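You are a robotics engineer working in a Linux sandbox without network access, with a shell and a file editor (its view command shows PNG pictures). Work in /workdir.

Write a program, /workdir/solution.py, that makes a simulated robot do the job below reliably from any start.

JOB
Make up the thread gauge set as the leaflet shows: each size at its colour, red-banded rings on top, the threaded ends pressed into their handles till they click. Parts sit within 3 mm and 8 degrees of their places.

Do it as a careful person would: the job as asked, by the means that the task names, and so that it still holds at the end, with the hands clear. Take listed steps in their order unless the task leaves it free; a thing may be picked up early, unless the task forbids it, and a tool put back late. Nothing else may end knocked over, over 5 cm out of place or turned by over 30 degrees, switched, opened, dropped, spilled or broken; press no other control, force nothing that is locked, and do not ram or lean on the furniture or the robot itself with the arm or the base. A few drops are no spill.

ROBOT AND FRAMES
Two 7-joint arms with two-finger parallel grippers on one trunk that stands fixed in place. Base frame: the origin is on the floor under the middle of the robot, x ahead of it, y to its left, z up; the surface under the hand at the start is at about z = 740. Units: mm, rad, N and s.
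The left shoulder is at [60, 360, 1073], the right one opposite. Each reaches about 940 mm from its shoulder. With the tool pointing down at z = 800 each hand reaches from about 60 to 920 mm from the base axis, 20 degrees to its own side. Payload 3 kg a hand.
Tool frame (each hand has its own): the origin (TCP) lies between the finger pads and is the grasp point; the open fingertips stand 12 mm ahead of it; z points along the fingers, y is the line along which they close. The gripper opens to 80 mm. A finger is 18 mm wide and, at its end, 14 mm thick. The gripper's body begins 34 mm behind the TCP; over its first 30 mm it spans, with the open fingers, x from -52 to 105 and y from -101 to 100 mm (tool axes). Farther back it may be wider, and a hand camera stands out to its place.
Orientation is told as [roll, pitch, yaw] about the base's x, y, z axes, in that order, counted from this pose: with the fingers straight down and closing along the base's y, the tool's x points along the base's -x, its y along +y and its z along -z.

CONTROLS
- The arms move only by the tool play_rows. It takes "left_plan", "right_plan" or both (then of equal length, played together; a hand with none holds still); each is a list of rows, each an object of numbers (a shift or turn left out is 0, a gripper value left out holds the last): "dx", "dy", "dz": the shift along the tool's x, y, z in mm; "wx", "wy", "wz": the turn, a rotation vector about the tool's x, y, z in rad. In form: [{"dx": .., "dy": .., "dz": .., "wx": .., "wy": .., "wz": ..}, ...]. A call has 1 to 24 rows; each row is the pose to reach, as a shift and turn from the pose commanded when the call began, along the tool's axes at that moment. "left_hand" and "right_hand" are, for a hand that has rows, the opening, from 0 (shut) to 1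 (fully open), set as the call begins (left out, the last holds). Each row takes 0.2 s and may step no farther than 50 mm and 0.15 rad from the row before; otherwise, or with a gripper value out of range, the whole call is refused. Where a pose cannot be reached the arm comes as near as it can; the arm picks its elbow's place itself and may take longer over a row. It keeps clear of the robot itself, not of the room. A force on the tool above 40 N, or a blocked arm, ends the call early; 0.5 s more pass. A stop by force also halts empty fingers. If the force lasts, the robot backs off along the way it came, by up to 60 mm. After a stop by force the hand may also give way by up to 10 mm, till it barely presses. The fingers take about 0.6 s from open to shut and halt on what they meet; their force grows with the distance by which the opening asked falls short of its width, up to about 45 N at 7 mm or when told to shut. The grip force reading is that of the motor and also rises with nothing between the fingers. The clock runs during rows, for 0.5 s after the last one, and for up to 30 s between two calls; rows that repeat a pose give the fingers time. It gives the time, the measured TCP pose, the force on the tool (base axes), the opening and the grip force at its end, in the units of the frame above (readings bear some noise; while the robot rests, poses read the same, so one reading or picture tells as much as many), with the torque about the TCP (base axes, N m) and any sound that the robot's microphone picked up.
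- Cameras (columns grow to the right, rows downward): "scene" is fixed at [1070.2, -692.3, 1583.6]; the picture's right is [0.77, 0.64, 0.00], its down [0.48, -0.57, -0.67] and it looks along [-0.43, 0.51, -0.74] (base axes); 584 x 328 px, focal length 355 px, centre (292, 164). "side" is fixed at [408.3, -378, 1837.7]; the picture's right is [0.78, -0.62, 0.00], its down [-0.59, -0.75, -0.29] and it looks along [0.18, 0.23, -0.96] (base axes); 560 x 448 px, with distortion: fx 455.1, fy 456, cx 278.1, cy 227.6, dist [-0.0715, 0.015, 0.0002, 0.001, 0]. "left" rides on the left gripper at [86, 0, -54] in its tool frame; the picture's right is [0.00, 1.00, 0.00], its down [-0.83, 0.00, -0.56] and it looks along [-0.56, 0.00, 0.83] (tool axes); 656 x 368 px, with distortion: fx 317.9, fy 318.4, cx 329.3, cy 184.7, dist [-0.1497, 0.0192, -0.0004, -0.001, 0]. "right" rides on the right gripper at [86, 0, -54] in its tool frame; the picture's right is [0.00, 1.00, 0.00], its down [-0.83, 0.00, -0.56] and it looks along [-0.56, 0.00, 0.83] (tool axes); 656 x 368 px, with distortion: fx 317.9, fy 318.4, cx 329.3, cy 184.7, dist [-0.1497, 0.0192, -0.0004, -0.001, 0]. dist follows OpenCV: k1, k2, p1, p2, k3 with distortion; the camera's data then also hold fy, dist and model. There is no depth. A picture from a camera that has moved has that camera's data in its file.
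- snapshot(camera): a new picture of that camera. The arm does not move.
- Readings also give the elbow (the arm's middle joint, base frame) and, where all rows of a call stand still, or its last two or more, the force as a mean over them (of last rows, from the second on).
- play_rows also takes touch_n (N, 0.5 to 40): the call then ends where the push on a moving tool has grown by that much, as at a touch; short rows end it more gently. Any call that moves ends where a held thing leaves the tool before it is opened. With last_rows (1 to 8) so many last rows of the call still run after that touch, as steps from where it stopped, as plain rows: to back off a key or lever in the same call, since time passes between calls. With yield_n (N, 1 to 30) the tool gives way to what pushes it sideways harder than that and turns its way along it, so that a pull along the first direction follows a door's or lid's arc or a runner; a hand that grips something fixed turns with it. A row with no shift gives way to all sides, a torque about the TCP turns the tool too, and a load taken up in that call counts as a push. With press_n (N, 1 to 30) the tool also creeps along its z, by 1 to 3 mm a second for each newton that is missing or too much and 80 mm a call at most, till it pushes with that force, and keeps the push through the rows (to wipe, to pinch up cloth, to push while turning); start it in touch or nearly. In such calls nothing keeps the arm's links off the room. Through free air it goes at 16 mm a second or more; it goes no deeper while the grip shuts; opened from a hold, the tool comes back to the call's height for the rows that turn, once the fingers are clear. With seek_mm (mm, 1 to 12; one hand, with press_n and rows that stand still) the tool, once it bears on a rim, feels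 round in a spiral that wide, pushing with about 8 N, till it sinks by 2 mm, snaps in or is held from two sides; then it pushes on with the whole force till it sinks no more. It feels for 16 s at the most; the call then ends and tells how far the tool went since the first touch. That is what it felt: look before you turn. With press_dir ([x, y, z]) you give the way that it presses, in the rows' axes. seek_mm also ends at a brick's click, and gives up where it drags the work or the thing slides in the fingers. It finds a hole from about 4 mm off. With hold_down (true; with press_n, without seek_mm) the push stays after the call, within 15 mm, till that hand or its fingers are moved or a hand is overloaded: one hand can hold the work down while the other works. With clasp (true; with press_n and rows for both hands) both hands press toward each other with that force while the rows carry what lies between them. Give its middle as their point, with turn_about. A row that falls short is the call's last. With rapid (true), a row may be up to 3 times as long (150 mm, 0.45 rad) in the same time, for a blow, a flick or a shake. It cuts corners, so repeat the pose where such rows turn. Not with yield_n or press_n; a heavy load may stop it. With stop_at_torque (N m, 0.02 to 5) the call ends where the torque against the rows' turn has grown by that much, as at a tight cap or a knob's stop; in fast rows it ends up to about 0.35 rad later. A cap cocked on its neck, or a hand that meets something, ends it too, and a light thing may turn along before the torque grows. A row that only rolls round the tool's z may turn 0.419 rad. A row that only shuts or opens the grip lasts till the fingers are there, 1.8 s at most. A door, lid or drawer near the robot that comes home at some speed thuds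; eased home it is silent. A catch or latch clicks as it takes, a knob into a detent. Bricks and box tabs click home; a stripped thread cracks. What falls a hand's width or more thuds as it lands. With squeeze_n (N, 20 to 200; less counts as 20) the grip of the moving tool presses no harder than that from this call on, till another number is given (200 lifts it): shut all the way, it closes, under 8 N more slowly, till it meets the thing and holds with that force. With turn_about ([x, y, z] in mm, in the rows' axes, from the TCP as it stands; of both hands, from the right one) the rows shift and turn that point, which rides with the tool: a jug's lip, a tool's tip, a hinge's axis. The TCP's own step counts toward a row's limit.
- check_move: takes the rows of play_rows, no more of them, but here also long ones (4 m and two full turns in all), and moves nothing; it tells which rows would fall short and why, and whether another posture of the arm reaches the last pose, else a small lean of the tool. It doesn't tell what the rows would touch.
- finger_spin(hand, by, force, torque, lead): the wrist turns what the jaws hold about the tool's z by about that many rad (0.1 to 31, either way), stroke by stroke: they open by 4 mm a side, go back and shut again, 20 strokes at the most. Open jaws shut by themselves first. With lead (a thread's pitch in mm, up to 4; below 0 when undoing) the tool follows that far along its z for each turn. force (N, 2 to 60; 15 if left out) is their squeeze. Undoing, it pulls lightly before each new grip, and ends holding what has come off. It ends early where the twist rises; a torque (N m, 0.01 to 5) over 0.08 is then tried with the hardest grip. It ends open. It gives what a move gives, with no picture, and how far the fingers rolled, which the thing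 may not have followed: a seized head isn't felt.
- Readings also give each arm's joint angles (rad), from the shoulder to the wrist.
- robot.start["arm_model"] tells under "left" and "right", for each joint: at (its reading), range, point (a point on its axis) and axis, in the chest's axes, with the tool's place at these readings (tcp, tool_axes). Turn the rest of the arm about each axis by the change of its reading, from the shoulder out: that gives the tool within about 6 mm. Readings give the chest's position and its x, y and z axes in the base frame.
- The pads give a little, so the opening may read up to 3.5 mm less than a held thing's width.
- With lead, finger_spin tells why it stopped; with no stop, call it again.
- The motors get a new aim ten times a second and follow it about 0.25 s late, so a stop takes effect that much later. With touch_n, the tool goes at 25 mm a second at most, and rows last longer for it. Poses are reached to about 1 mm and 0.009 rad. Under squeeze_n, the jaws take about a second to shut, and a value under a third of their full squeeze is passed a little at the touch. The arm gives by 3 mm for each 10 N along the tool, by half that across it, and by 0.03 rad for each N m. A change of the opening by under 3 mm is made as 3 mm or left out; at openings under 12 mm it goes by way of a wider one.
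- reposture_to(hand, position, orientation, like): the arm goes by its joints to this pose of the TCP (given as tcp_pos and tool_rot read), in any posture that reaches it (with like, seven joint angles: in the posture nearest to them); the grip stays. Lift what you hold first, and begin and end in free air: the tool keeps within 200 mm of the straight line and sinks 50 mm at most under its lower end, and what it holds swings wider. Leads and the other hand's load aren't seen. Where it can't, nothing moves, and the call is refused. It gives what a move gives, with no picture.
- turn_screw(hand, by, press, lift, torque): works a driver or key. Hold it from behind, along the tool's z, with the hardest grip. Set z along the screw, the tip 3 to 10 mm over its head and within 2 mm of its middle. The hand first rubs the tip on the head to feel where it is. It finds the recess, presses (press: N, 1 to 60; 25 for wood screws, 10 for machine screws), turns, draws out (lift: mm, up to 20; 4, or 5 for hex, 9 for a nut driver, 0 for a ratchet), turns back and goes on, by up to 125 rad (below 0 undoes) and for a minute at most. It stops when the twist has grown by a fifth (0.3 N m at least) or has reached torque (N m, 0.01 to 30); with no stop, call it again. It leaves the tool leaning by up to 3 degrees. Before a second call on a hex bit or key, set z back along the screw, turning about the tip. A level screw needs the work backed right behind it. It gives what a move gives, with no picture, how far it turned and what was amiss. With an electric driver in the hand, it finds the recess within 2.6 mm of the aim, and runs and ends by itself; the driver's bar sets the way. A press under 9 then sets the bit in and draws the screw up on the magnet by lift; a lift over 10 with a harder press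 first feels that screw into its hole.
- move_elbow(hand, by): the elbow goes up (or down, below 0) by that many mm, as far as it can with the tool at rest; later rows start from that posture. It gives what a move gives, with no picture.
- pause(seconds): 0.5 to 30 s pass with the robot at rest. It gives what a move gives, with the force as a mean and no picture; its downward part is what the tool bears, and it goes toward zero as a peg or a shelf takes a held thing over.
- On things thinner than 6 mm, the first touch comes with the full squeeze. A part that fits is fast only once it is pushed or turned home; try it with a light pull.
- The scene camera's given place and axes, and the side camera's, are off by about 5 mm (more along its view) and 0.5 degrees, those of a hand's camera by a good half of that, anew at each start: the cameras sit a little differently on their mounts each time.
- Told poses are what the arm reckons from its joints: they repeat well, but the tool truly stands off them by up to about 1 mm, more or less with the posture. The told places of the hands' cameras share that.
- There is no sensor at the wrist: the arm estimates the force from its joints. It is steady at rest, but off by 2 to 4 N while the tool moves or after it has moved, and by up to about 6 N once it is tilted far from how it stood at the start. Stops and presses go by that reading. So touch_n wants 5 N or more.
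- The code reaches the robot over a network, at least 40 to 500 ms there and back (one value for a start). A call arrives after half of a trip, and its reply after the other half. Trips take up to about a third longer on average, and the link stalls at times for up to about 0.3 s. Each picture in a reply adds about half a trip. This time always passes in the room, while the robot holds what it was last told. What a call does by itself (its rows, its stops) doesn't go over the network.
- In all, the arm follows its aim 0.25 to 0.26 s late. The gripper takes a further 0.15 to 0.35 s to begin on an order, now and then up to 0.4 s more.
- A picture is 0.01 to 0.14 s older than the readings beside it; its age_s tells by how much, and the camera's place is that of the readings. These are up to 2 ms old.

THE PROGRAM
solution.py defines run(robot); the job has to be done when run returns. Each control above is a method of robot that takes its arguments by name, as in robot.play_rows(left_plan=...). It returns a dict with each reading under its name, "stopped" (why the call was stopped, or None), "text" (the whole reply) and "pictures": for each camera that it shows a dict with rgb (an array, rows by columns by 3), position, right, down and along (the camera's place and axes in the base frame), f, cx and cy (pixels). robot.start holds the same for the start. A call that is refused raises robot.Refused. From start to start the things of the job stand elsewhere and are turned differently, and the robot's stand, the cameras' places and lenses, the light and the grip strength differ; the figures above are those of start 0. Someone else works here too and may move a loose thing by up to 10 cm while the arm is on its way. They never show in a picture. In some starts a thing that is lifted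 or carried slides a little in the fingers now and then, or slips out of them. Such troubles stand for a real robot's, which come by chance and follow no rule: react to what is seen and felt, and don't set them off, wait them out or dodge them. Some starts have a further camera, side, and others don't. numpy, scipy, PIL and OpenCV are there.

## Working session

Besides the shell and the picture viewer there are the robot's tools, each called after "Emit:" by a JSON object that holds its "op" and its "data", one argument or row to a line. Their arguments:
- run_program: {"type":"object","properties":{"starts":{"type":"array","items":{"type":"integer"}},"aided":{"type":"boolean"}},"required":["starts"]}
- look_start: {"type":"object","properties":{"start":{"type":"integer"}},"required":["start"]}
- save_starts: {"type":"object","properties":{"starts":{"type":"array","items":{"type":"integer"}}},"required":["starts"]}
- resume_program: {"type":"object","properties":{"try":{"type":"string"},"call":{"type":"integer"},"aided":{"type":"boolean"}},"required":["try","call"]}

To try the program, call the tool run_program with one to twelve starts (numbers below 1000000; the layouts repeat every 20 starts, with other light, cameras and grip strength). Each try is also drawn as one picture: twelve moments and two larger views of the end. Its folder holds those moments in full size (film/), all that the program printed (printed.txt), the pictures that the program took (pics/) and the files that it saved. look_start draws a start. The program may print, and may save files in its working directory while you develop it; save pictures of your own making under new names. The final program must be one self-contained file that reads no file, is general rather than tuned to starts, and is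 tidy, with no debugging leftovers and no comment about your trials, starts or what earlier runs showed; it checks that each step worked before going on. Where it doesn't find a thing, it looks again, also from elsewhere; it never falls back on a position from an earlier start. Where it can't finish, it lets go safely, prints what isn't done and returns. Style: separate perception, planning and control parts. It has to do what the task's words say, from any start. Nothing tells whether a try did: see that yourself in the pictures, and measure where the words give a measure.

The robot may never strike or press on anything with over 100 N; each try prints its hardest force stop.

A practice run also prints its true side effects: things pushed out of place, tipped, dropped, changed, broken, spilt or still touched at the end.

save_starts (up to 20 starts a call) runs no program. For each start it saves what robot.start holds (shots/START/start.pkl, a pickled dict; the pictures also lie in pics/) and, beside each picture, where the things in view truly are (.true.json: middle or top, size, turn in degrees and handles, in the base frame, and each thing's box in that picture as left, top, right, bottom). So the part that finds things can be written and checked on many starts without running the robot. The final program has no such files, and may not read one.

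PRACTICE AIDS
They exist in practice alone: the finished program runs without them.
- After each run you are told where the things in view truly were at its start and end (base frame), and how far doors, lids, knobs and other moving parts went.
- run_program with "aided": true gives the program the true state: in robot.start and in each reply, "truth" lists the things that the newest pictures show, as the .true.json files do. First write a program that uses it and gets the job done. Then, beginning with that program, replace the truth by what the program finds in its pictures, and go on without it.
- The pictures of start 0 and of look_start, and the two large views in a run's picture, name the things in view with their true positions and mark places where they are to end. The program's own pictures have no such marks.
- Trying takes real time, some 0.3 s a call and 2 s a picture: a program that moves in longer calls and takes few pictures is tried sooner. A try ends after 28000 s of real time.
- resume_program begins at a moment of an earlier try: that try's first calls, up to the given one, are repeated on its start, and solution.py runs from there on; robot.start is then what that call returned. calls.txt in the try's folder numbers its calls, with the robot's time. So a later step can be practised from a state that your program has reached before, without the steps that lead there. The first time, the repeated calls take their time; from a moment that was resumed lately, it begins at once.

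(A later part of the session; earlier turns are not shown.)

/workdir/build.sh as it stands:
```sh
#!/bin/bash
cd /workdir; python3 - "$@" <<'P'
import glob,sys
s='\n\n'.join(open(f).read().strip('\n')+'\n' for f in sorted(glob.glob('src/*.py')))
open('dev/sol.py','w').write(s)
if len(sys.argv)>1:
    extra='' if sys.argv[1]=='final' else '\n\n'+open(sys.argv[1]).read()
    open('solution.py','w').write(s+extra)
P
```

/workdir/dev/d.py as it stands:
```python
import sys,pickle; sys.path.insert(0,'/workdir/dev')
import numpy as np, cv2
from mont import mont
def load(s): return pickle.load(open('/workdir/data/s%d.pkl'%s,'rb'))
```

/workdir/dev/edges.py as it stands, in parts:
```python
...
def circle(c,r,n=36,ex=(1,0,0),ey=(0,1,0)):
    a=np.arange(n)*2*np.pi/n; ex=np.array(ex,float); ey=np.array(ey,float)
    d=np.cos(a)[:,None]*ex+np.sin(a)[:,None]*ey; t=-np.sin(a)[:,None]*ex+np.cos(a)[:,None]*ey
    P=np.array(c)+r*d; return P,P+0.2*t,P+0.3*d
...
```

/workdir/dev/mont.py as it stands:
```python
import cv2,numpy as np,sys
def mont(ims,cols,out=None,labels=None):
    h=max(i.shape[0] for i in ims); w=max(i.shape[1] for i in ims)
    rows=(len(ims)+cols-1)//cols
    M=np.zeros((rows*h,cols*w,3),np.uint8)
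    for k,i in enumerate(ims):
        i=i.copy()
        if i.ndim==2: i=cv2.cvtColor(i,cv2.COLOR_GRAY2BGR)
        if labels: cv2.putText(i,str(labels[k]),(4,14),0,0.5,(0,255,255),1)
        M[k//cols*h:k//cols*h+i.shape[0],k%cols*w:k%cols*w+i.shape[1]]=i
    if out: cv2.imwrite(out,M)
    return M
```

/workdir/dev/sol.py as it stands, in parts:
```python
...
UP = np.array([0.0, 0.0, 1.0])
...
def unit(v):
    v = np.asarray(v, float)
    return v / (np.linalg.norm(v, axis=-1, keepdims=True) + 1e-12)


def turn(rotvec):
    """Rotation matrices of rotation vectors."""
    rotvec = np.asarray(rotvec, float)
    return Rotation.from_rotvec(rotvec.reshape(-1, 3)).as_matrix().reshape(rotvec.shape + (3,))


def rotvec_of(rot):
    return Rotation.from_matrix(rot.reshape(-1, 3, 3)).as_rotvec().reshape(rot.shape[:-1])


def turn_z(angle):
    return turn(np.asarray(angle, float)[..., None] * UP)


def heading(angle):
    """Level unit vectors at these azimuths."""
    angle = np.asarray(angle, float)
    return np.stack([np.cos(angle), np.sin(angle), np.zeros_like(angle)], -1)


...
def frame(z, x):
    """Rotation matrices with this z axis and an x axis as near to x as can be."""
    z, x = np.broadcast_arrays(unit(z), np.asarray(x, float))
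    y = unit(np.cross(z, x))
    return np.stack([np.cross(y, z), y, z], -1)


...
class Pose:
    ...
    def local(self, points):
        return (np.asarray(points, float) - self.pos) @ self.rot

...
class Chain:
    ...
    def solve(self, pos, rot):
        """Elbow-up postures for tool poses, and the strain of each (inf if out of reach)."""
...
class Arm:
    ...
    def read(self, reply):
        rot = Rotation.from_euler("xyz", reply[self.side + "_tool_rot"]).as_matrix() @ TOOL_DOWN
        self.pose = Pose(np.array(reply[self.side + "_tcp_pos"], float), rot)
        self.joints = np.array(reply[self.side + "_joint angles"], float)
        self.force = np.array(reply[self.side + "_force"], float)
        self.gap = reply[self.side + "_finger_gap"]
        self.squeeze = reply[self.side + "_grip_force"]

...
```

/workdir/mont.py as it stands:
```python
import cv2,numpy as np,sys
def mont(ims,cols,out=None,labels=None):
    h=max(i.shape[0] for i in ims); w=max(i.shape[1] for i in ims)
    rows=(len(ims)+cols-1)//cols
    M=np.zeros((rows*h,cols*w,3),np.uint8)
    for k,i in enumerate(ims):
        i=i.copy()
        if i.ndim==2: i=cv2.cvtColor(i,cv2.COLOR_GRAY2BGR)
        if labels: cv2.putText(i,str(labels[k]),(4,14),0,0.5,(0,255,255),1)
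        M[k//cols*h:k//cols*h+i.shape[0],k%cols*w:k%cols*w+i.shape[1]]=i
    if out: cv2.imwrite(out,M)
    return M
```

View /workdir/v/a.png

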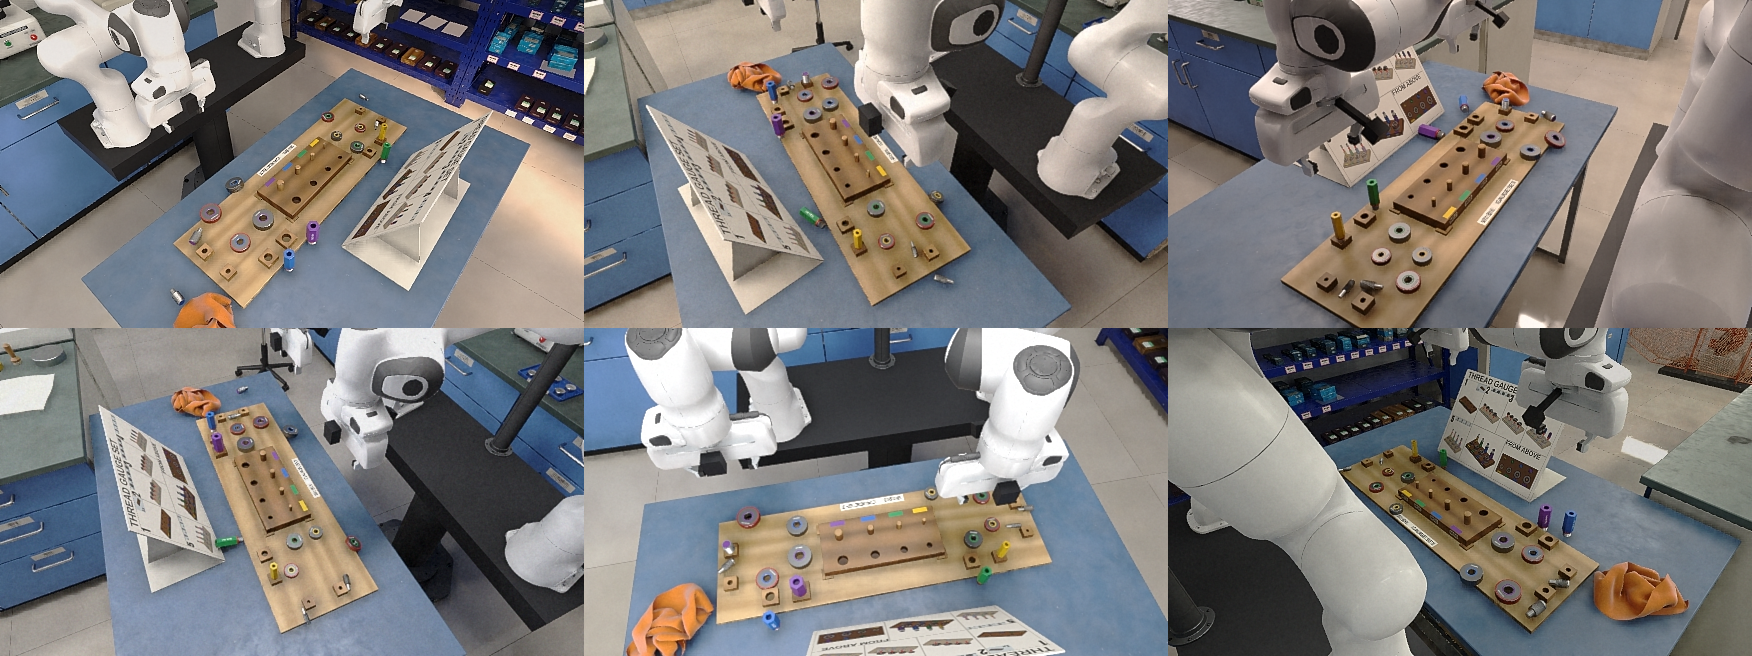

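```bash
cd /workdir; cat > src/12_solids.py <<'E'
class Prism:
    """A convex piece of one colour, upright in its body's frame."""

    def __init__(self, corners, low, high, colour):
        self.corners, self.low, self.high, self.colour = np.array(corners, float), low, high, colour
        self.sides = np.roll(self.corners, -1, 0) - self.corners
        outward = unit(self.sides[:, ::-1] * [1, -1])
        self.normals = np.r_[np.c_[outward, np.zeros(len(outward))], [UP, -UP]]
        self.offsets = np.r_[(outward * self.corners).sum(1), high, -low]

    def depth(self, eye, rays):
        """How far along each ray the piece is met (inf where it is missed)."""
        rate = rays @ self.normals.T + 1e-12
        cross = (self.offsets - eye @ self.normals.T) / rate
        enter = np.where(rate < 0, cross, 0).max(1)
        return np.where(enter < np.where(rate > 0, cross, np.inf).min(1), enter, np.inf)

    def clearance(self, points):
        """About how far the points lie outside the piece."""
        return (points @ self.normals.T - self.offsets).max(-1)

    def rim(self, spacing):
        """Points round the cross-section, and the way along it at each."""
        counts = np.ceil(np.linalg.norm(self.sides, axis=1) / spacing).astype(int)
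        side = np.repeat(np.arange(len(counts)), counts)
        share = np.concatenate([(np.arange(count) + 0.5) / count for count in counts])
        return self.corners[side] + share[:, None] * self.sides[side], unit(self.sides[side])

    def edges(self, eye, spacing):
        """Points on the rims and on the flanks' outline as seen from eye, and their tangents."""
        flat, along = self.rim(spacing)
        levels = (self.low, self.high) if self.high - self.low > 0.5 else (self.high,)
        points = [np.c_[flat, np.full(len(flat), z)] for z in levels]
        tangents = [np.c_[along, np.zeros(len(flat))]] * len(levels)
        facing = self.normals[:-2] @ eye > self.offsets[:-2]
        count = int((self.high - self.low) / spacing + 0.5)
        heights = self.low + (self.high - self.low) * (np.arange(count) + 0.5) / max(count, 1)
        for corner in self.corners[facing != np.roll(facing, 1)]:
            points.append(np.c_[np.tile(corner, (count, 1)), heights])
            tangents.append(np.tile(UP, (count, 1)))
        return np.concatenate(points), np.concatenate(tangents)


def column(width, low, high, colour, sides=None, at=(0, 0)):
    """A regular prism, this wide across its flats; round unless its sides are counted."""
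    sides = sides or 4 * max(4, round(width / 5))
    corners = heading((np.arange(sides) + 0.5) * 2 * np.pi / sides)[:, :2]
    return Prism(corners * width / 2 / np.cos(np.pi / sides) + at, low, high, colour)


def slab(xs, ys, low, high, colour):
    (x0, x1), (y0, y1) = sorted(xs), sorted(ys)
    return Prism([(x0, y0), (x1, y0), (x1, y1), (x0, y1)], low, high, colour)


@dataclass
class Body:
    pieces: list
    pose: Pose

    def cast(self, eye, rays):
        """The depth and the colour of what each ray meets first."""
        eye, rays = self.pose.local(eye), rays @ self.pose.rot
        depths = np.array([piece.depth(eye, rays) for piece in self.pieces])
        depth = depths.min(0)
        colours = np.array([piece.colour for piece in self.pieces])[depths.argmin(0)]
        return depth, np.where(np.isfinite(depth), colours, ANY)

    def clearance(self, points):
        points = self.pose.local(points)
        return np.min([piece.clearance(points) for piece in self.pieces], 0)
E
cat > dev/t0.py <<'E'
E
python3 - <<'E'
import sys; sys.path.insert(0,'dev')
from d import *
from cam import View,grid
from scipy.spatial.transform import Rotation as Rot
V=pickle.load(open('v/views11.pkl','rb'))
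print(len(V))
E
```

```text
7
```

```bash
cd /workdir; cat > src/14_models.py <<'E'
# ======================================================================================
# What the things look like
# ======================================================================================

YELLOW, GREEN, BLUE, PURPLE, RED, STEEL, DARK, WOOD, WHITE, ORANGE, BENCH, ANY = range(12)
SIZES = (12, 16, 20, 24)

TABLE_Z, MAT_Z, STAND_Z = 740.0, 752.0, 778.0
COLUMN_Y = (114.0, 50.35, -21.4, -100.0)
PATCH_X, PEG_X, HOLE_X = -58.5, -18.0, 42.0
E
cat > src/20_view.py <<'E'
# ======================================================================================
# Perception: pictures
# ======================================================================================

class View:
    """A hand camera's picture, freed of distortion and of its colour cast."""

    SIZE = (820, 480)

    def __init__(self, picture, arm):
        self.arm, self.tool, self.gap = arm, arm.pose, arm.gap
        left, _, right = np.linalg.svd(np.c_[picture["right"], picture["down"], picture["along"]])
        self.told = Pose(np.array(picture["position"], float), left @ right)
        self.focal, self.centre = picture["f"], np.array(self.SIZE) / 2
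        lens = np.array([[picture["f"], 0, picture["cx"]], [0, picture.get("fy", picture["f"]), picture["cy"]], [0, 0, 1]])
        self.lens = np.array([[self.focal, 0, self.centre[0]], [0, self.focal, self.centre[1]], [0, 0, 1]])
        maps = cv2.initUndistortRectifyMap(lens, np.array(picture.get("dist", np.zeros(5)), float), None,
                                           self.lens, self.SIZE, cv2.CV_32FC1)
        self.rgb = cv2.remap(cv2.GaussianBlur(picture["rgb"], (0, 0), 0.6), *maps, cv2.INTER_CUBIC,
                             borderMode=cv2.BORDER_REPLICATE)
        self.valid = cv2.remap(np.ones(picture["rgb"].shape[:2], np.uint8), *maps, cv2.INTER_NEAREST)
        self.valid = cv2.erode(self.valid, np.ones((7, 7)), borderValue=0)
        self.place(arm.mount)

    def place(self, mount):
        self.camera = self.told * mount
        self.eye = self.camera.pos

    def project(self, points):
        seen = self.camera.local(points)
        return self.focal * seen[..., :2] / np.maximum(seen[..., 2:], 1.0) + self.centre

    def rays(self, pixels):
        pixels = np.asarray(pixels, float)
        flat = np.concatenate([(pixels - self.centre) / self.focal, np.ones_like(pixels[..., :1])], -1)
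        return unit(flat @ self.camera.rot.T)

    def shows(self, points):
        x, y = np.clip(self.project(points), 0, np.array(self.SIZE) - 1).astype(int).T
        return self.valid[y, x].T > 0

    def colours(self, pixels):
        found = cv2.remap(self.rgb, pixels.astype(np.float32), None, cv2.INTER_LINEAR)
        return found * self.arm.balance

    def plan(self, origin, across, down, size):
        """The picture as it falls on a plane, with one pixel for each step across and down."""
        warp = self.lens @ self.camera.rot.T @ np.c_[across, down, origin - self.eye]
        rgb = cv2.warpPerspective(self.rgb, warp, size, flags=cv2.INTER_LINEAR | cv2.WARP_INVERSE_MAP)
        valid = cv2.warpPerspective(self.valid, warp, size, flags=cv2.INTER_NEAREST | cv2.WARP_INVERSE_MAP)
        return rgb * self.arm.balance, valid
E
cat > src/24_fit.py <<'E'
# ======================================================================================
# Perception: fitting a body's edges to pictures
# ======================================================================================

@dataclass
class Outline:
    """Points on a body's edges in one view, with the colours to be seen on their two sides."""
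    points: np.ndarray
    normals: np.ndarray
    inner: np.ndarray
    outer: np.ndarray


def outline_of(body, view, screens=()):
    """The edges of the body that the view shows past the screens; points are in the body's frame."""
    eye = body.pose.local(view.eye)
    pixel = np.linalg.norm(eye) / view.focal
    points, tangents = map(np.concatenate, zip(*(piece.edges(eye, max(2.5, 4 * pixel)) for piece in body.pieces)))
    world = body.pose.world(points)
    keep = view.shows(world)
    points, world, tangents = points[keep], world[keep], tangents[keep] @ body.pose.rot.T
    rays, far = unit(world - view.eye), np.linalg.norm(world - view.eye, axis=1)
    aside = unit(np.cross(tangents, rays))
    (depth_a, a), (depth_b, b) = (body.cast(view.eye, unit(world + s * aside - view.eye)) for s in (-0.3, 0.3))
    keep = (a != b) & (np.minimum(depth_a, depth_b) > far - 2)
    for screen in screens:
        for s in (-2 * pixel, 2 * pixel):
            keep &= screen.cast(view.eye, unit(world + s * aside - view.eye))[0] > far - 1
    along = view.project(world + 0.1 * tangents) - view.project(world)
    normals = unit(along[:, ::-1] * [1, -1])
    normals *= np.sign(((view.project(world + 0.1 * aside) - view.project(world)) * normals).sum(1) * (b - a))[:, None]
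    return Outline(points[keep], normals[keep], np.minimum(a, b)[keep], np.maximum(a, b)[keep])
E
cat >> dev/d.py <<'E'
import types
exec(open('/workdir/dev/sol.py').read())
np.set_printoptions(precision=2,suppress=True,linewidth=200)
def views_of(D,mounts=None):
    arms={s:types.SimpleNamespace(side=s,mount=mounts[s] if mounts else Pose(np.zeros(3),np.eye(3)),balance=np.ones(3,np.float32)) for s in('left','right')}
    for s,a in arms.items():
        c=np.median([np.median(np.r_[l['pic']['rgb'][335:355,95:125].reshape(-1,3),l['pic']['rgb'][335:355,535:565].reshape(-1,3)],0)/np.median(np.r_[l['pic']['rgb'][335:355,95:125].reshape(-1,3),l['pic']['rgb'][335:355,535:565].reshape(-1,3)],0)[1] for l in D['log'] if l['side']==s],0)
        a.balance=(1/c).astype(np.float32)
    V=[]
    for l in D['log']:
        a=arms[l['side']]; a.pose=Pose(l['pos'],l['rot']); a.gap=l['gap']; v=View(l['pic'],a); v.tag=l['tag']; v.side=l['side']; V.append(v)
    return V
def draw(v,bodies,box=None,zoom=3,screens=()):
    im=np.clip(v.rgb*v.arm.balance,0,255).astype(np.uint8)[...,::-1]
    if box is None: box=(0,0,*v.SIZE)
    x0,y0,x1,y1=[int(b) for b in box]
    M=np.array([[zoom,0,-x0*zoom],[0,zoom,-y0*zoom]],float)
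    im=cv2.warpAffine(im,M,(int((x1-x0)*zoom),int((y1-y0)*zoom)),flags=cv2.INTER_CUBIC)
    for b in bodies:
        o=outline_of(b,v,screens)
        for u in (v.project(b.pose.world(o.points))-[x0,y0])*zoom: cv2.circle(im,tuple((u*8).round().astype(int)),6,(0,0,255),-1,cv2.LINE_AA,3)
    return im
def around(v,p,h=60):
    u=v.project(p); return (u[0]-h,u[1]-h,u[0]+h,u[1]+h)
def grid(im,xs,ys,step=10):
    from cam import grid as g
    return g(np.clip(im,0,255).astype(np.uint8),xs,ys,step)
E
./build.sh; cat > dev/e1.py <<'E'
import sys; sys.path.insert(0,'dev')
from d import *
# plain-gradient calibration on patches, holes; free geometry
from scipy.optimize import least_squares
def search(v,body,o,reach):
    u=v.project(body.pose.world(o.points)); s=np.arange(-reach-1,reach+1.01,0.5)
    pr=v.colours(u[:,None]+s[None,:,None]*o.normals[:,None]); lg=np.log(pr+12); ch=lg-lg.mean(2,keepdims=True)
    g=np.where((o.inner<5)[:,None],150*np.linalg.norm(ch[:,3:]-ch[:,:-3],axis=2),(pr[:,3:]-pr[:,:-3]).mean(2)); c=(s[3:]+s[:-3])/2
    k=g[:,1:-1].argmax(1)+1; i=np.arange(len(u)); a,b,d=g[i,k-1],g[i,k],g[i,k+1]
    return u+(c[k]+0.5*np.clip(0.5*(a-d)/np.minimum(a-2*b+d,-1e-6),-1,1))[:,None]*o.normals,b
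def stand():
    P=[slab((-67,67),(-148.5,148.5),752,778,WOOD)]
    for i,y in enumerate(COLUMN_Y):
        P+=[slab((PATCH_X-6,PATCH_X+6),(y-18,y+18),778,778.1,i),column(SIZES[i]+1.5,777.9,778.05,DARK,at=(HOLE_X,y)),column([9,12.7,16,19.5][i],778,800+3*i,WOOD,at=(PEG_X,y))]
    return P
out={}
for s in range(20):
    D=load(s); V=views_of(D); out[s]={}
    for side in 'left','right':
        W=[v for v in V if v.side==side and v.tag in('calib',)]
        body=Body(stand(),Pose(D['origin']*[1,1,0.],np.eye(3))); m=Pose(np.zeros(3),np.eye(3))
        for reach in (9,7,5,3,2,2,2):
            A=[];B=[]
            for v in W:
                v.place(m); o=outline_of(body,v); k=o.outer!=ANY
                if reach>4: k&=o.inner<5
                o=Outline(o.points[k],o.normals[k],o.inner[k],o.outer[k])
                u,g=search(v,body,o,reach); P=body.pose.world(o.points); q=v.camera.local(P)
                r=((u-v.project(P))*o.normals).sum(1)
                gc=np.c_[o.normals,-(o.normals*q[:,:2]).sum(1)/q[:,2]]*v.focal/q[:,2:]; gw=gc@v.camera.rot.T
                J=np.c_[gw,np.cross(P-body.pose.pos,gw)[:,2],-gc,-np.cross(q,gc)]
                w=(g>10)*np.where(o.inner<5,1,0.4)/np.sqrt(1+(r/(reach/4))**2)
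                A.append(J*w[:,None]);B.append(r*w)
            A=np.concatenate(A);B=np.concatenate(B); sg=np.array([50,50,1.5,.1,3,3,3,.006,.006,.006])
            x0=np.r_[0,0,body.pose.pos[2],0,m.pos,rotvec_of(m.rot)]
            x=np.linalg.solve(A.T@A+np.diag(1/sg**2),A.T@B-x0/sg**2)
            body.pose=Pose(body.pose.pos+x[:3],turn_z(x[3])@body.pose.rot); m=m*Pose(x[4:7],turn(x[7:]))
        print(s,side[0],body.pose.pos-D['origin']*[1,1,0],round(rotvec_of(body.pose.rot)[2]*1e3,1),m.pos,rotvec_of(m.rot)*1e3,round(B.std(),2))
        out[s][side]=(m.pos,m.rot,body.pose.pos,body.pose.rot)
pickle.dump(out,open('v/mounts0.pkl','wb'))
E
time python3 dev/e1.py
```

```text
0 l [ 1.44 -1.33 -0.39] -3.5 [ 0.75 -0.75  2.55] [-2.92  4.21  3.95] 0.22
0 r [ 0.62  1.16 -0.7 ] -5.4 [ 1.14 -0.33 -1.53] [-1.67  3.48 -0.93] 0.21
1 l [ 1.35 -1.09  0.11] 1.0 [ 1.07  0.52 -6.23] [-6.76  4.66  1.52] 0.25
1 r [ 1.2   1.22 -0.42] -1.5 [ 0.06  0.83 -1.91] [-5.99  3.6   0.27] 0.23
2 l [ 1.5   0.48 -0.8 ] -0.7 [-0.26 -0.55 -4.01] [-1.69  2.36  1.49] 0.22
2 r [-0.82 -1.04 -0.18] -1.5 [-1.87 -0.12 -1.81] [-6.   -0.52  0.95] 0.23
3 l [ 0.19  0.79 -0.32] -7.0 [ 0.52  0.56 -2.91] [-4.99  0.43 -0.57] 0.21
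3 r [ 1.08 -0.08 -2.87] -1.1 [-1.09 -2.12  2.48] [7.43 0.14 2.2 ] 0.22
4 l [ 0.6   1.07 -1.56] 6.1 [ 3.16 -0.53 -5.09] [ 2.7   1.62 -1.14] 0.22
4 r [ 0.07 -0.21 -0.21] -1.9 [ 1.51  0.33 -4.5 ] [-5.55 -1.34 -1.77] 0.22
5 l [ 1.88  0.84 -0.75] 0.2 [-1.87  2.88 -1.11] [-6.2  -3.07 -0.06] 0.21
5 r [-0.29 -0.3  -0.06] -1.4 [1.36 0.04 0.38] [-2.34  2.33 -1.13] 0.23
6 l [-0.49  0.7  -0.53] -3.3 [ 0.07 -2.21 -2.46] [-4.03  0.25  0.65] 0.22
6 r [ 2.13 -0.51 -0.78] 0.3 [-0.33 -1.4  -1.46] [-3.36  3.81 -1.38] 0.23
7 l [ 2.86 -0.56 -4.79] -0.6 [ 0.96 -0.69  3.19] [8.72 4.64 0.45] 0.23
7 r [ 0.84  1.22 -3.42] 0.7 [ 1.66 -0.46 -5.04] [3.14 0.92 1.29] 0.24
8 l [-0.32 -0.53 -1.44] -2.2 [1.88 2.28 1.68] [-8.05  0.67  4.49] 0.23
8 r [ 2.27 -0.07 -0.98] -5.2 [ 1.49  0.21 -4.79] [-5.84  1.39  0.97] 0.22
9 l [-0.06 -0.34 -0.41] -4.6 [-0.32 -1.83 -1.96] [-0.96  4.43  0.5 ] 0.22
9 r [2.12 0.42 0.17] -0.5 [0.38 2.76 3.45] [-5.28  3.51 -0.83] 0.22
10 l [ 1.15  0.81 -0.48] -5.0 [ 0.82  2.55 -0.92] [-4.47 -0.49  0.69] 0.23
10 r [ 0.61 -1.09 -0.34] 1.4 [-3.25  0.54  0.24] [-5.29  2.14  1.54] 0.22
11 l [ 0.13 -0.17 -0.25] -3.7 [ 2.02 -0.9   0.05] [-4.7   0.6   1.33] 0.2
11 r [ 1.58 -0.55 -0.76] -1.4 [-0.02  0.91  0.12] [-5.13  3.96  0.84] 0.23
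12 l [ 0.16 -0.15 -0.01] 1.3 [-0.38  0.86 -3.59] [-3.79  3.    1.59] 0.22
12 r [ 1.52 -0.51 -0.18] -1.7 [-0.38 -0.98  2.28] [-4.27  3.95  3.18] 0.22
13 l [ 0.67  0.37 -1.79] -4.9 [ 0.16 -2.11  1.75] [-1.84 -0.98  2.4 ] 0.22
13 r [ 0.79 -0.51 -0.56] -3.6 [ 1.2  -0.59 -1.58] [-2.91  2.27 -0.31] 0.22
14 l [ 1.19 -0.23 -4.98] -0.1 [-0.3  -1.18 -1.01] [ 8.75  0.67 -1.08] 0.24
14 r [-0.33 -0.56  0.18] -3.2 [-1.04 -0.56  1.55] [-5.5   0.99  1.1 ] 0.22
15 l [-1.7  -0.67 -0.27] -6.2 [-0.79 -0.38 -4.74] [-3.61 -2.26 -0.28] 0.22
15 r [ 2.22 -0.67 -1.18] -0.8 [0.11 0.03 2.06] [-4.92  2.67  1.  ] 0.22
16 l [ 1.61 -0.03 -0.6 ] -5.7 [ 0.84 -1.85  0.81] [-2.93  1.19  3.39] 0.21
16 r [ 0.04 -0.27  0.12] -1.6 [-0.48 -1.01 -4.08] [-4.13 -0.74 -0.14] 0.22
17 l [ 1.53 -1.04 -0.6 ] -8.0 [ 2.32 -1.66 -0.46] [-3.97 -0.71  2.98] 0.24
17 r [ 0.81  1.23 -0.47] -0.4 [1.07 2.91 0.51] [-7.32  0.15 -2.04] 0.22
18 l [ 0.36 -0.99 -1.93] -1.2 [ 0.66  1.4  -4.42] [-2.46  7.19  2.88] 0.24
18 r [ 1.18  1.17 -0.81] -0.9 [-1.52  1.6   3.71] [-3.09  4.59 -1.7 ] 0.23
19 l [ 1.46  1.23 -0.7 ] -3.5 [ 1.2   0.86 -3.5 ] [-5.83  0.6   1.06] 0.22
19 r [ 0.33 -0.3  -0.74] -3.3 [-0.72 -2.3  -4.94] [-2.67 -0.14  2.83] 0.23
real	0m9.312s
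user	0m12.256s
sys	0m0.364s
```

```bash
cd /workdir; cat > dev/e2.py <<'E'
import sys; sys.path.insert(0,'dev')
from d import *
M=pickle.load(open('v/mounts0.pkl','rb'))
def ortho(jobs):
    acc=[[] for j in jobs]
    for s in (0,2,5,6,8,9,10,11,12,13,15,16,19):
        D=load(s); V=views_of(D,{k:Pose(*M[s][k][:2]) for k in M[s]})
        for v in V:
            o=M[s][v.side][2]*[1,1,0]*0+D['origin']*[1,1,0]
            for a,(x0,x1,y0,y1,z,r) in zip(acc,jobs):
                c=o+[(x0+x1)/2,(y0+y1)/2,z]
                if np.linalg.norm(v.eye-c)>330 or len(a)>50: continue
                im,ok=v.plan(o+[x0,y0,z],[0,r,0],[r,0,0],(int((y1-y0)/r),int((x1-x0)/r)))
                if ok.mean()>0.9: a.append(np.clip(im,0,255).astype(np.uint8))
    out=[]
    for a,(x0,x1,y0,y1,z,r) in zip(acc,jobs):
        im=np.median(a,0); print(len(a)); out.append(grid(im,y0+r*np.arange(im.shape[1]),x0+r*np.arange(im.shape[0]),5))
    return out
ims=ortho([(-80,80,20,170,778,.2),(-80,80,-170,-20,778,.2),(-70,140,170,320,772,.25),(-70,140,-400,-180,772,.25)])
mont(ims,2,'v/a.png')
E
time python3 dev/e2.py
```

```text
51
51
27
32
real	0m8.491s
user	0m11.480s
sys	0m0.925s
```

View /workdir/v/a.png

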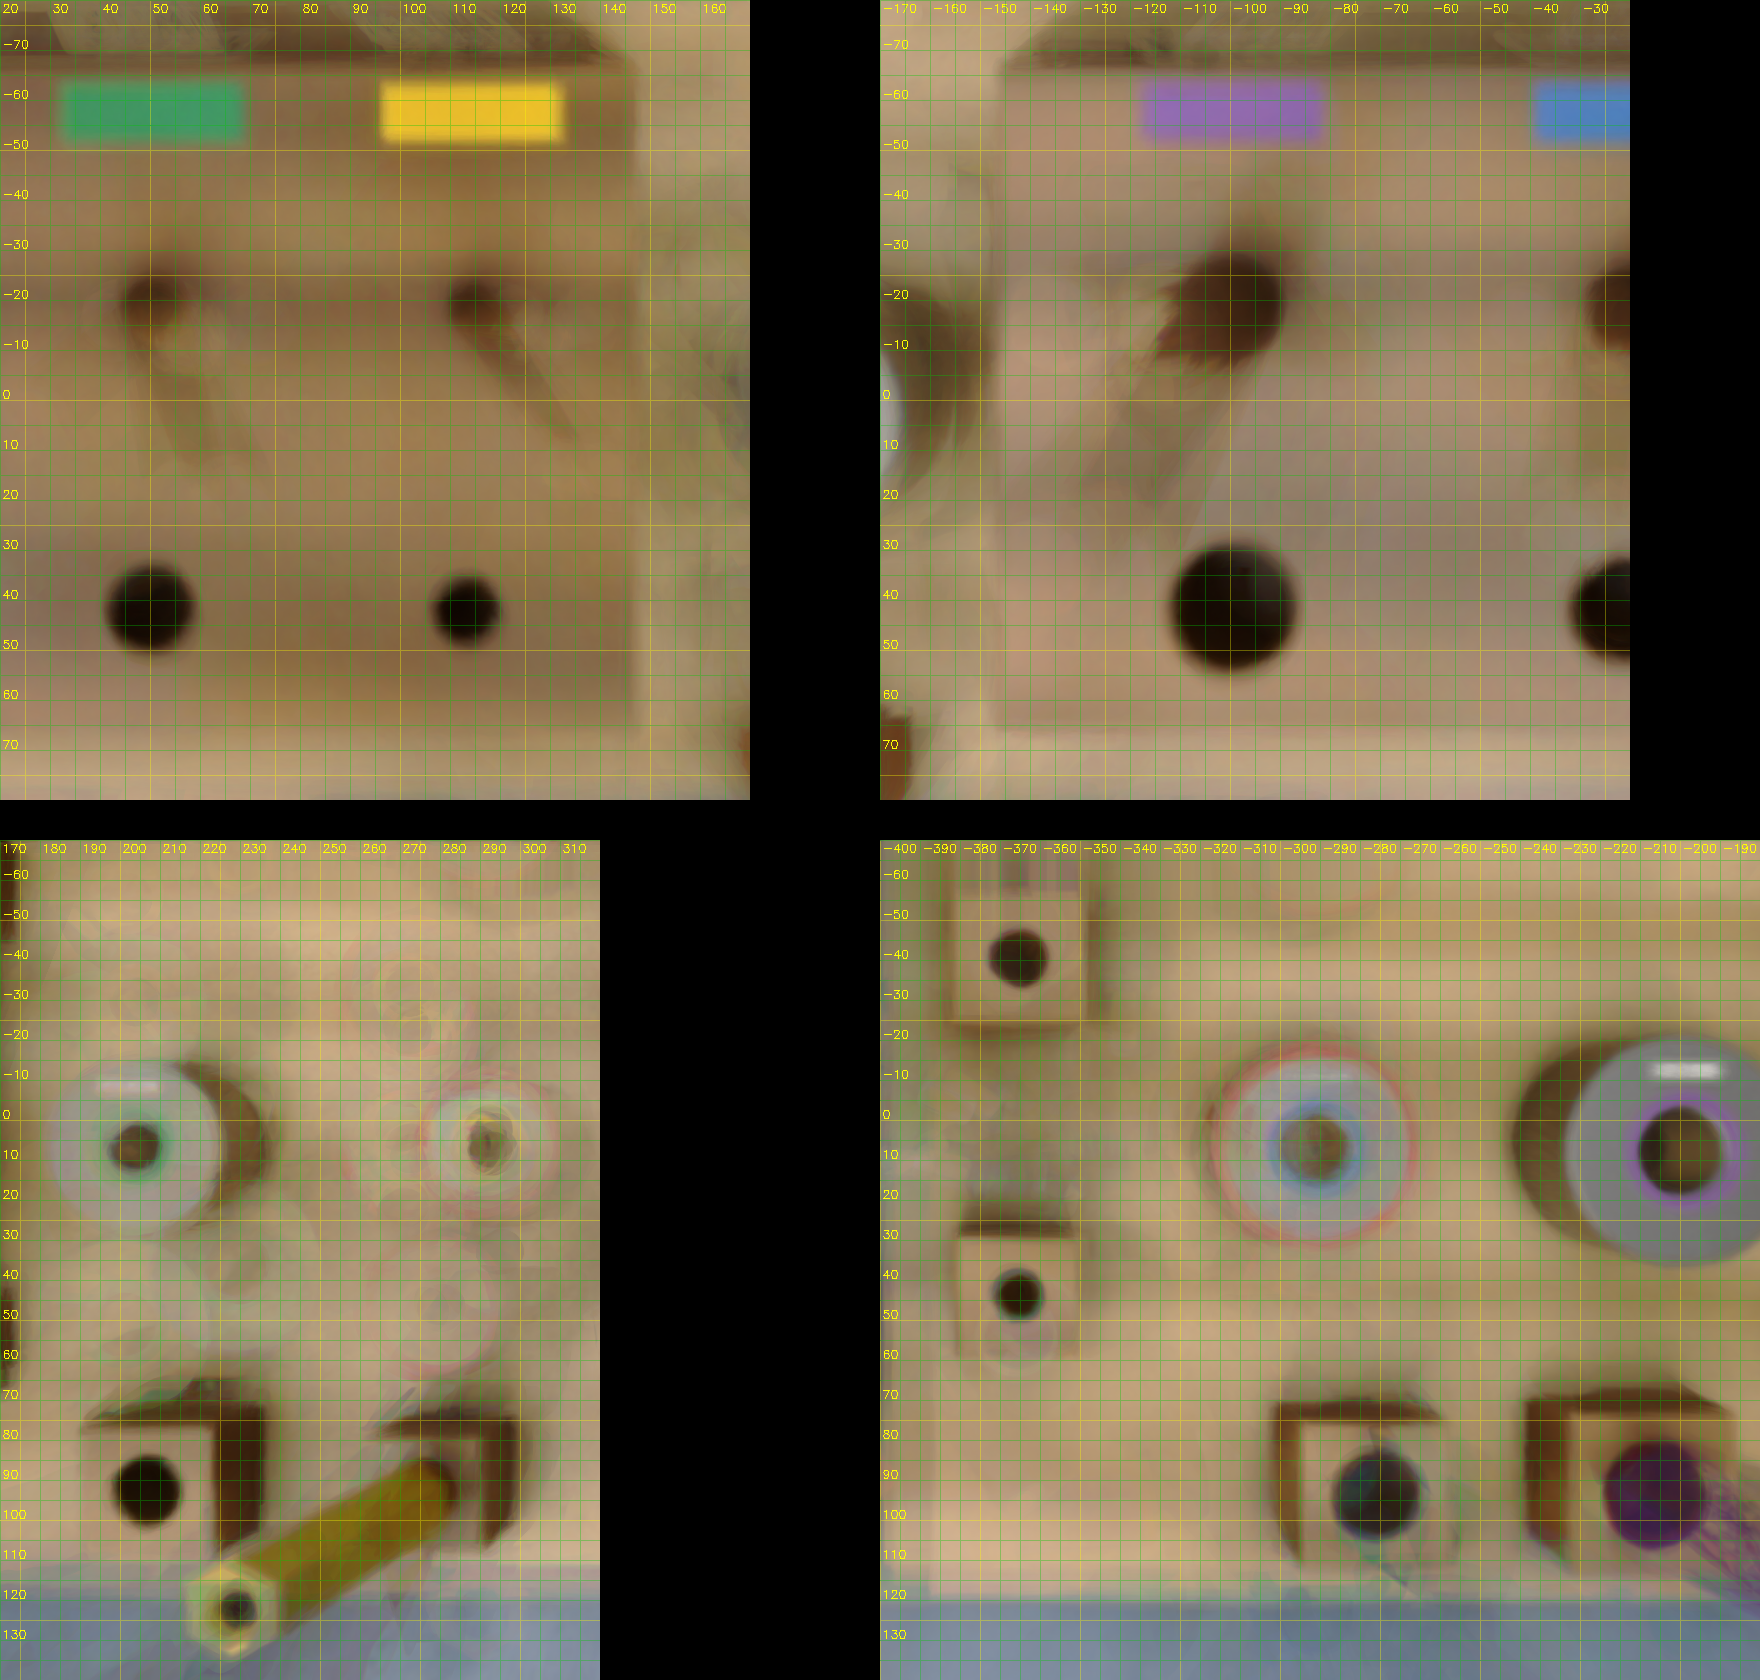

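```bash
cd /workdir; cat > dev/e3.py <<'E'
import sys; sys.path.insert(0,'dev')
from d import *
import scipy.sparse as sp, scipy.sparse.linalg as sl
M=pickle.load(open('v/mounts0.pkl','rb'))
# name: cx,cy,hx,hy,top, kind, colour
G={'mat':[0,0,120,387,752],'stand':[0,0,67,148,778]}
for i,y in enumerate(COLUMN_Y):
    G['patch%d'%i]=[-58,y,6,18,778]; r=SIZES[i]/2+.8; G['hole%d'%i]=[42,y,r,r,778]
for i,(y,e) in enumerate(zip((275,205,-275,-205),((45,365),(-40,365),(45,-365),(-40,-365)))):
    G['hb%d'%i]=[95,y,14+2*i,14+2*i,769]; G['hh%d'%i]=[95,y,6.5+2*i,6.5+2*i,769]
    G['eb%d'%i]=[*e,12.5+1.2*i,12.5+1.2*i,769]; G['eh%d'%i]=[*e,4+1.2*i,4+1.2*i,769]
K=list(G); G=np.array([G[k] for k in K],float); G0=G.copy()
def pieces():
    P=[]
    for j,(k,(cx,cy,hx,hy,z)) in enumerate(zip(K,G)):
        if k[:2] in('ho','hh','eh'):
            z=G[K.index({'ho':'stand','hh':'hb'+k[-1],'eh':'eb'+k[-1]}[k[:2]]),4]; P.append(column(hx+hy,z,z+.05,-j-1,at=(cx,cy)))
        elif k[:2]=='pa': z=G[1,4]; P.append(slab((cx-hx,cx+hx),(cy-hy,cy+hy),z,z+.05,-j-1))
        else: P.append(slab((cx-hx,cx+hx),(cy-hy,cy+hy),z-.05,z,-j-1+100*0))
    return P
def search(v,u,n,reach,dark):
    s=np.arange(-reach-1,reach+1.01,0.5); pr=v.colours(u[:,None]+s[None,:,None]*n[:,None]); df=pr[:,3:]-pr[:,:-3]
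    g=np.where(dark[:,None],df.sum(2)/1.7,np.linalg.norm(df,axis=2)); c=(s[3:]+s[:-3])/2
    k=g[:,1:-1].argmax(1)+1; i=np.arange(len(u)); a,b,d=g[i,k-1],g[i,k],g[i,k+1]
    return c[k]+0.5*np.clip(0.5*(a-d)/np.minimum(a-2*b+d,-1e-6),-1,1),b*(b>a)*(b>d)
V=[];S=(0,2,5,6,8,9,10,11,12,13,15,16)
for s in S:
    D=load(s)
    for v in views_of(D,{k:Pose(*M[s][k][:2]) for k in M[s]}):
        if v.tag in('calib','survey','over'):
            v.o=D['origin']*[1,1,0]; v.cam=2*S.index(s)+(v.side=='right'); v.f0=v.focal; v.c0=v.centre.copy(); v.s=s; v.jit=np.zeros(6); V.append(v)
C=np.zeros((2*len(S),9))
for s in S:
    for j,k in enumerate(('left','right')): C[2*S.index(s)+j,:6]=np.r_[M[s][k][0],rotvec_of(M[s][k][1])]
ng=G.size; nc=C.size
for it,reach in enumerate((7,6,5,4,3,2.5,2,2,1.5,1.5)):
    P=pieces(); E=[p.rim(5 if k not in('mat',) else 15) for p,k in zip(P,K)]
    pid=np.concatenate([np.full(len(e[0]),j) for j,e in enumerate(E)]); pts=np.concatenate([np.c_[e[0],np.full(len(e[0]),p.high)] for e,p in zip(E,P)]); tan=np.concatenate([np.c_[e[1],0*e[1][:,0]] for e in E]); outw=np.c_[tan[:,1],-tan[:,0],tan[:,2]]
    zid=np.array([K.index({'ho':'stand','pa':'stand','hh':'hb'+k[-1],'eh':'eb'+k[-1]}.get(k[:2],k)) for k in K])[pid]
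    dark=np.array([k[:2] in('ho','hh','eh') for k in K])[pid]; box=np.array([k[:2] in('hb','eb','st') for k in K])[pid]
    rows=[];B=[]
    for vi,v in enumerate(V):
        c=C[v.cam]; v.place(Pose(c[:3]+v.jit[:3],turn(c[3:6]+v.jit[3:]))); v.focal=v.f0*(1+c[6]); v.centre=v.c0+c[7:9]
        W=pts+v.o; u=v.project(W); ok=v.shows(W)&~((u[:,1]>315)&(abs(u[:,0]-410)>100))
        ok&=~box|(((v.eye-W)*outw).sum(1)>40)
        if it<2: ok&=~box
        W=W[ok];u=u[ok]; n=unit((v.project(W+.1*tan[ok])-u)[:,::-1]*[1,-1]); n*=np.sign(((v.project(W+.1*outw[ok])-u)*n).sum(1))[:,None]
        r,g=search(v,u,n,reach,dark[ok]); q=v.camera.local(W)
        gc=np.c_[n,-(n*q[:,:2]).sum(1)/q[:,2]]*v.focal/q[:,2:]; gw=gc@v.camera.rot.T
        w=(g>14)/np.sqrt(1+(r/(reach/5))**2)/0.4
        J=np.zeros((len(W),ng+9+6)); i=np.arange(len(W)); j=pid[ok]; nu=(pts[ok,:2]-G[j,:2])/G[j,2:4]
        J[i,5*j]=gw[:,0];J[i,5*j+1]=gw[:,1];J[i,5*j+2]=gw[:,0]*nu[:,0];J[i,5*j+3]=gw[:,1]*nu[:,1];J[i,5*zid[ok]+4]=gw[:,2]
        J[:,ng:ng+6]=J[:,ng+9:]=np.c_[-gc,-np.cross(q,gc)]; J[:,ng+6]=((u-v.centre)*n).sum(1); J[:,ng+7:ng+9]=n
        J*=w[:,None]; cols=np.r_[np.arange(ng),ng+9*v.cam+np.arange(9),ng+nc+6*vi+np.arange(6)]
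        rows.append((cols,J.T@J,J.T@(r*w))); B.append(r[g>14])
    N=ng+nc+6*len(V); H=np.zeros((N,N)); b=np.zeros(N)
    for cols,h,bb in rows: H[np.ix_(cols,cols)]+=h; b[cols]+=bb
    sg=np.full(G.shape,3.); sg[0,4]=.02
    for j,k in enumerate(K):
        if k[:2] in('hh','eh'): sg[j,:2]=0.05
    sig=np.r_[sg.ravel(),np.tile([3,3,3,.006,.006,.006,.005,2,2],len(C)),np.tile([.6,.6,.6,.0015,.0015,.0015],len(V))]
    x0=np.r_[(G-G0).ravel(),C.ravel(),np.concatenate([v.jit for v in V])]
    x=np.linalg.solve(H+np.diag(1/sig**2),b-x0/sig**2)
    G+=x[:ng].reshape(G.shape); C+=x[ng:ng+nc].reshape(C.shape)
    for vi,v in enumerate(V): v.jit+=x[ng+nc+6*vi:][:6]
    print(it,np.median(abs(np.concatenate(B))))
for k,g in zip(K,G): print(k,g)
print(C*[1,1,1,1e3,1e3,1e3,1e3,1,1]); J=np.array([v.jit for v in V]); print(J.std(0)*[1,1,1,1e3,1e3,1e3])
pickle.dump({(s,j):C[2*S.index(s)+j] for s in S for j in(0,1)},open('v/C.pkl','wb'))
for v in V[:18]: print(v.tag,v.side,v.jit*[1,1,1,1e3,1e3,1e3])
E
time python3 dev/e3.py
```

```text
0 1.302305318415165
1 0.43189238011837006
2 0.4538131505250931
3 0.3486509807407856
4 0.30401891097426414
5 0.27525760419666767
6 0.25061876012478024
7 0.24064441304653883
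8 0.22388914972543716
9 0.21772922202944756
mat [  1.19   1.19 122.36 382.76 752.03]
stand [  0.45  -0.07  66.55 145.77 774.49]
patch0 [-57.07 113.61   6.15  18.21 778.  ]
hole0 [ 42.2  112.72   7.22   5.63 778.  ]
patch1 [-57.19  50.28   6.01  18.11 778.  ]
hole1 [ 42.03  49.65   9.13   8.18 778.  ]
patch2 [-57.24 -21.03   6.17  18.19 778.  ]
hole2 [ 41.89 -21.29  10.78  10.69 778.  ]
patch3 [-57.55 -99.41   6.41  18.18 778.  ]
hole3 [ 41.75 -99.12  12.49  12.63 778.  ]
hb0 [ 94.6  274.35  14.4   15.57 766.08]
hh0 [ 94.93 275.03   8.92   7.46 769.  ]
eb0 [ 44.78 364.74  12.72  12.76 765.58]
eh0 [ 45.1  364.99   3.81   3.76 769.  ]
hb1 [ 94.78 204.78  16.22  16.59 765.65]
hh1 [ 95.03 204.9    8.81   7.96 769.  ]
eb1 [-39.93 364.79  14.1   13.91 765.37]
eh1 [-40.03 365.03   4.85   5.01 769.  ]
hb2 [  94.78 -275.12   18.22   18.47  765.6 ]
hh2 [  95.07 -275.05   10.44   10.41  769.  ]
eb2 [  44.92 -364.92   14.98   14.98  765.66]
eh2 [  45.05 -365.02    5.84    6.15  769.  ]
hb3 [  94.78 -205.18   20.22   20.32  765.49]
hh3 [  94.99 -205.04   12.8    12.28  769.  ]
eb3 [ -40.11 -364.92   16.21   16.18  765.63]
eh3 [ -40.03 -364.96    6.92    7.5   769.  ]
[[ 2.05 -3.49  6.71 -3.54  3.57  1.74  1.14  0.19 -1.61]
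 [ 0.04 -0.62  2.17  4.43  3.77 -3.16  2.49 -0.5  -1.34]
 [ 0.57 -2.55  0.52  1.03 -2.86  1.17 -0.47  0.03 -1.71]
 [-0.46 -1.95  3.52 -8.61 -4.08  0.38  0.34 -0.44 -2.  ]
 [-0.97  0.77  3.07 -3.32 -9.57 -0.26  1.49  0.11 -1.56]
 [ 1.74 -0.62  5.36  0.06 -0.13 -0.26  0.92 -0.68 -1.14]
 [ 0.83 -2.92  2.58 -1.93 -3.66 -1.66 -0.19  0.28 -1.26]
 [ 0.73 -3.78  2.22 -0.17  0.57 -0.79 -0.68 -0.85 -1.92]
 [ 2.54  2.25  5.65 -4.32 -1.19  3.74  0.1  -0.21 -1.58]
 [ 0.85 -2.26 -2.   -4.52  0.92 -1.34  2.37 -1.17 -1.46]
 [ 0.44 -3.56  2.17 -1.75  2.62 -3.03  3.11 -0.09 -1.81]
 [ 0.51  0.04  7.79 -2.17  0.53  0.73  1.3  -0.78 -1.71]
 [ 0.84  0.94  4.14 -1.91 -1.2  -1.24 -0.84  0.71 -1.07]
 [-2.63 -1.29  4.7  -2.32 -1.01  5.   -0.15 -1.37 -1.99]
 [ 3.18 -2.56  4.4  -4.69 -3.77 -1.33  1.48 -0.01 -1.55]
 [ 0.56 -0.56  4.14 -0.74  3.05  0.26 -1.01 -0.58 -1.26]
 [ 0.33 -0.33  0.67 -1.79  0.97  4.52  1.38 -0.06 -1.37]
 [ 0.42 -3.66  6.17 -6.57  0.62  4.08  2.93 -0.76 -0.93]
 [-0.6  -3.38  4.84 -1.5   1.32 -1.67  2.02  0.02 -1.18]
 [ 1.1  -1.28  2.12  1.79  3.12 -1.75  2.47 -0.65 -1.11]
 [-0.14 -0.74  1.06 -2.66 -4.7  -5.02 -0.46 -0.34 -1.07]
 [ 0.38 -1.52  4.89 -0.56  2.8   1.31  1.11 -0.57 -1.17]
 [ 0.7  -5.02  4.36 -2.85  1.2  -1.19  2.85 -0.11 -1.94]
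 [-0.19 -1.91  1.14 -0.01 -2.39  0.05 -0.78 -0.68 -1.65]]
[0.46 0.67 0.46 0.9  0.91 1.19]
over left [-0.05 -0.52 -0.04  1.35  0.46  0.24]
over right [-0.06 -0.49 -0.3   0.91 -0.55 -1.08]
survey left [ 0.49  1.21  0.4  -1.79  1.75 -0.73]
survey right [-0.19  0.55  0.   -0.83  1.21  3.85]
survey left [ 0.33 -0.16 -0.01  0.5   0.44  0.25]
survey right [0.09 0.24 0.28 0.09 0.96 3.6 ]
survey left [ 0.19  0.03  0.33  0.02 -0.31 -0.13]
survey right [-0.23  0.18  0.66  0.93  0.17 -0.24]
survey left [-0.2  -0.4   0.25 -0.97  0.45  0.13]
survey right [-0.    0.17  0.56 -0.79 -1.36 -1.17]
calib left [ 0.19 -0.33  0.39  0.32 -0.13 -0.4 ]
calib left [ 0.26 -1.13 -1.13  0.21 -0.71  0.08]
calib left [-1.23 -0.83 -0.08  1.76 -0.82  0.12]
calib left [ 0.09  1.98  0.16 -1.63 -0.92  0.54]
calib right [-0.36  0.07  0.16 -0.96 -0.15 -0.77]
calib right [-0.23 -1.36 -0.72  0.14 -0.77 -1.35]
calib right [ 0.44 -0.8  -0.66  1.76 -1.2  -2.26]
calib right [ 0.54  1.42  0.11 -0.97  1.92 -0.76]
real	0m6.439s
user	0m11.009s
sys	0m0.692s
```

```bash
cd /workdir; python3 - <<'E'
s=open('dev/e3.py').read()
s=s.replace("        if it<2: ok&=~box\n","        if it<2: ok&=~box\n        ok&=(pid>0)|(((v.eye-W)*outw).sum(1)<-10)\n")
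s=s.replace("sg[0,4]=.02","sg[1,4]=.01")
s=s.replace("(7,6,5,4,3,2.5,2,2,1.5,1.5)","(7,6,5,4,3,3,3,3,2.5,2.5,2,2,2,2)")
s=s.replace("for v in V[:18]","print((C*[1,1,1,1e3,1e3,1e3,1e3,1,1]).mean(0),(C*[1,1,1,1e3,1e3,1e3,1e3,1,1]).std(0))\nfor v in V[:0]").replace("print(C*[1,1,1,1e3,1e3,1e3,1e3,1,1]); ","")
open('dev/e3.py','w').write(s)
E
time python3 dev/e3.py | tail -32
```

```text
10 0.22961913980543613
11 0.22136749979108572
12 0.21743103303015232
13 0.2149532027542591
mat [  0.18  -0.49 121.15 380.56 756.95]
stand [  0.48  -0.05  66.52 145.8  778.  ]
patch0 [-56.98 113.47   6.14  18.17 778.  ]
hole0 [ 42.22 112.67   7.56   5.29 778.  ]
patch1 [-57.1   50.24   6.    18.09 778.  ]
hole1 [ 42.06  49.63   9.33   7.99 778.  ]
patch2 [-57.15 -20.99   6.16  18.17 778.  ]
hole2 [ 41.91 -21.29  10.78  10.67 778.  ]
patch3 [-58.22 -99.3    7.16  18.14 778.  ]
hole3 [ 41.78 -99.1   12.42  12.7  778.  ]
hb0 [ 94.59 274.4   14.41  15.57 769.78]
hh0 [ 94.9  275.05   8.99   7.43 769.  ]
eb0 [ 44.79 364.72  12.71  12.78 769.18]
eh0 [ 45.11 364.97   3.82   3.75 769.  ]
hb1 [ 94.78 204.85  16.22  16.62 769.35]
hh1 [ 95.04 204.94   9.03   7.75 769.  ]
eb1 [-39.83 364.79  14.12  13.91 768.79]
eh1 [-39.93 365.02   4.8    5.06 769.  ]
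hb2 [  94.71 -275.13   18.29   18.47  769.41]
hh2 [  95.   -275.08   10.47   10.38  769.  ]
eb2 [  44.85 -364.92   15.05   14.98  769.28]
eh2 [  45.01 -364.99    5.8     6.18  769.  ]
hb3 [  94.72 -205.24   20.28   20.35  769.26]
hh3 [  94.94 -205.1    12.9    12.18  769.  ]
eb3 [ -40.17 -364.93   16.27   16.17  769.06]
eh3 [ -40.04 -364.96    6.79    7.64  769.  ]
[0.46 0.54 0.38 1.11 0.96 1.14]
[ 0.52 -0.5   0.83 -3.27 -0.59 -0.07 -0.86 -0.43 -1.05] [1.11 1.67 2.2  2.65 3.19 2.44 1.27 0.4  0.36]
real	0m6.875s
user	0m12.493s
sys	0m0.548s
```

```bash
cd /workdir; grep -h "go ring" runs/006_start11/*.txt | head; ls runs/006_start11; cat >> dev/e3.py <<'E'
ims=[]
for v in V[2:10:2]+V[3:4]+V[7:8]:
    im=draw(v,[],zoom=1)
    W=pts+v.o
    im=cv2.resize(im,None,fx=2,fy=2,interpolation=cv2.INTER_CUBIC)
    for u in v.project(W[v.shows(W)])*2+.5: cv2.circle(im,tuple((u*8).round().astype(int)),8,(0,0,255),-1,cv2.LINE_AA,3)
    ims.append(im)
mont([ims[1][100:900],ims[2][:800]],1,'v/a.png')
E
python3 dev/e3.py >/dev/null
```

```text
   TRUTH sixteen millimetre go ring ([468.0, 215.0, 760.0], -90.0, 0)
   TRUTH sixteen millimetre go ring ([468.0, 215.0, 844.0], -90.0, 0)
   TRUTH sixteen millimetre go ring ([444.0, 66.0, 816.0], -90.0, 0)
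   TRUTH sixteen millimetre go ring ([444.0, 66.0, 810.0], -90.0, 0)
   TRUTH sixteen millimetre go ring ([443.0, 65.0, 786.0], -90.0, 0)
   TRUTH sixteen millimetre go ring ([443.0, 65.0, 786.0], -90.0, 0)
calls.txt
film
film.png
log.pkl
pics
printed.txt
solution.py
```

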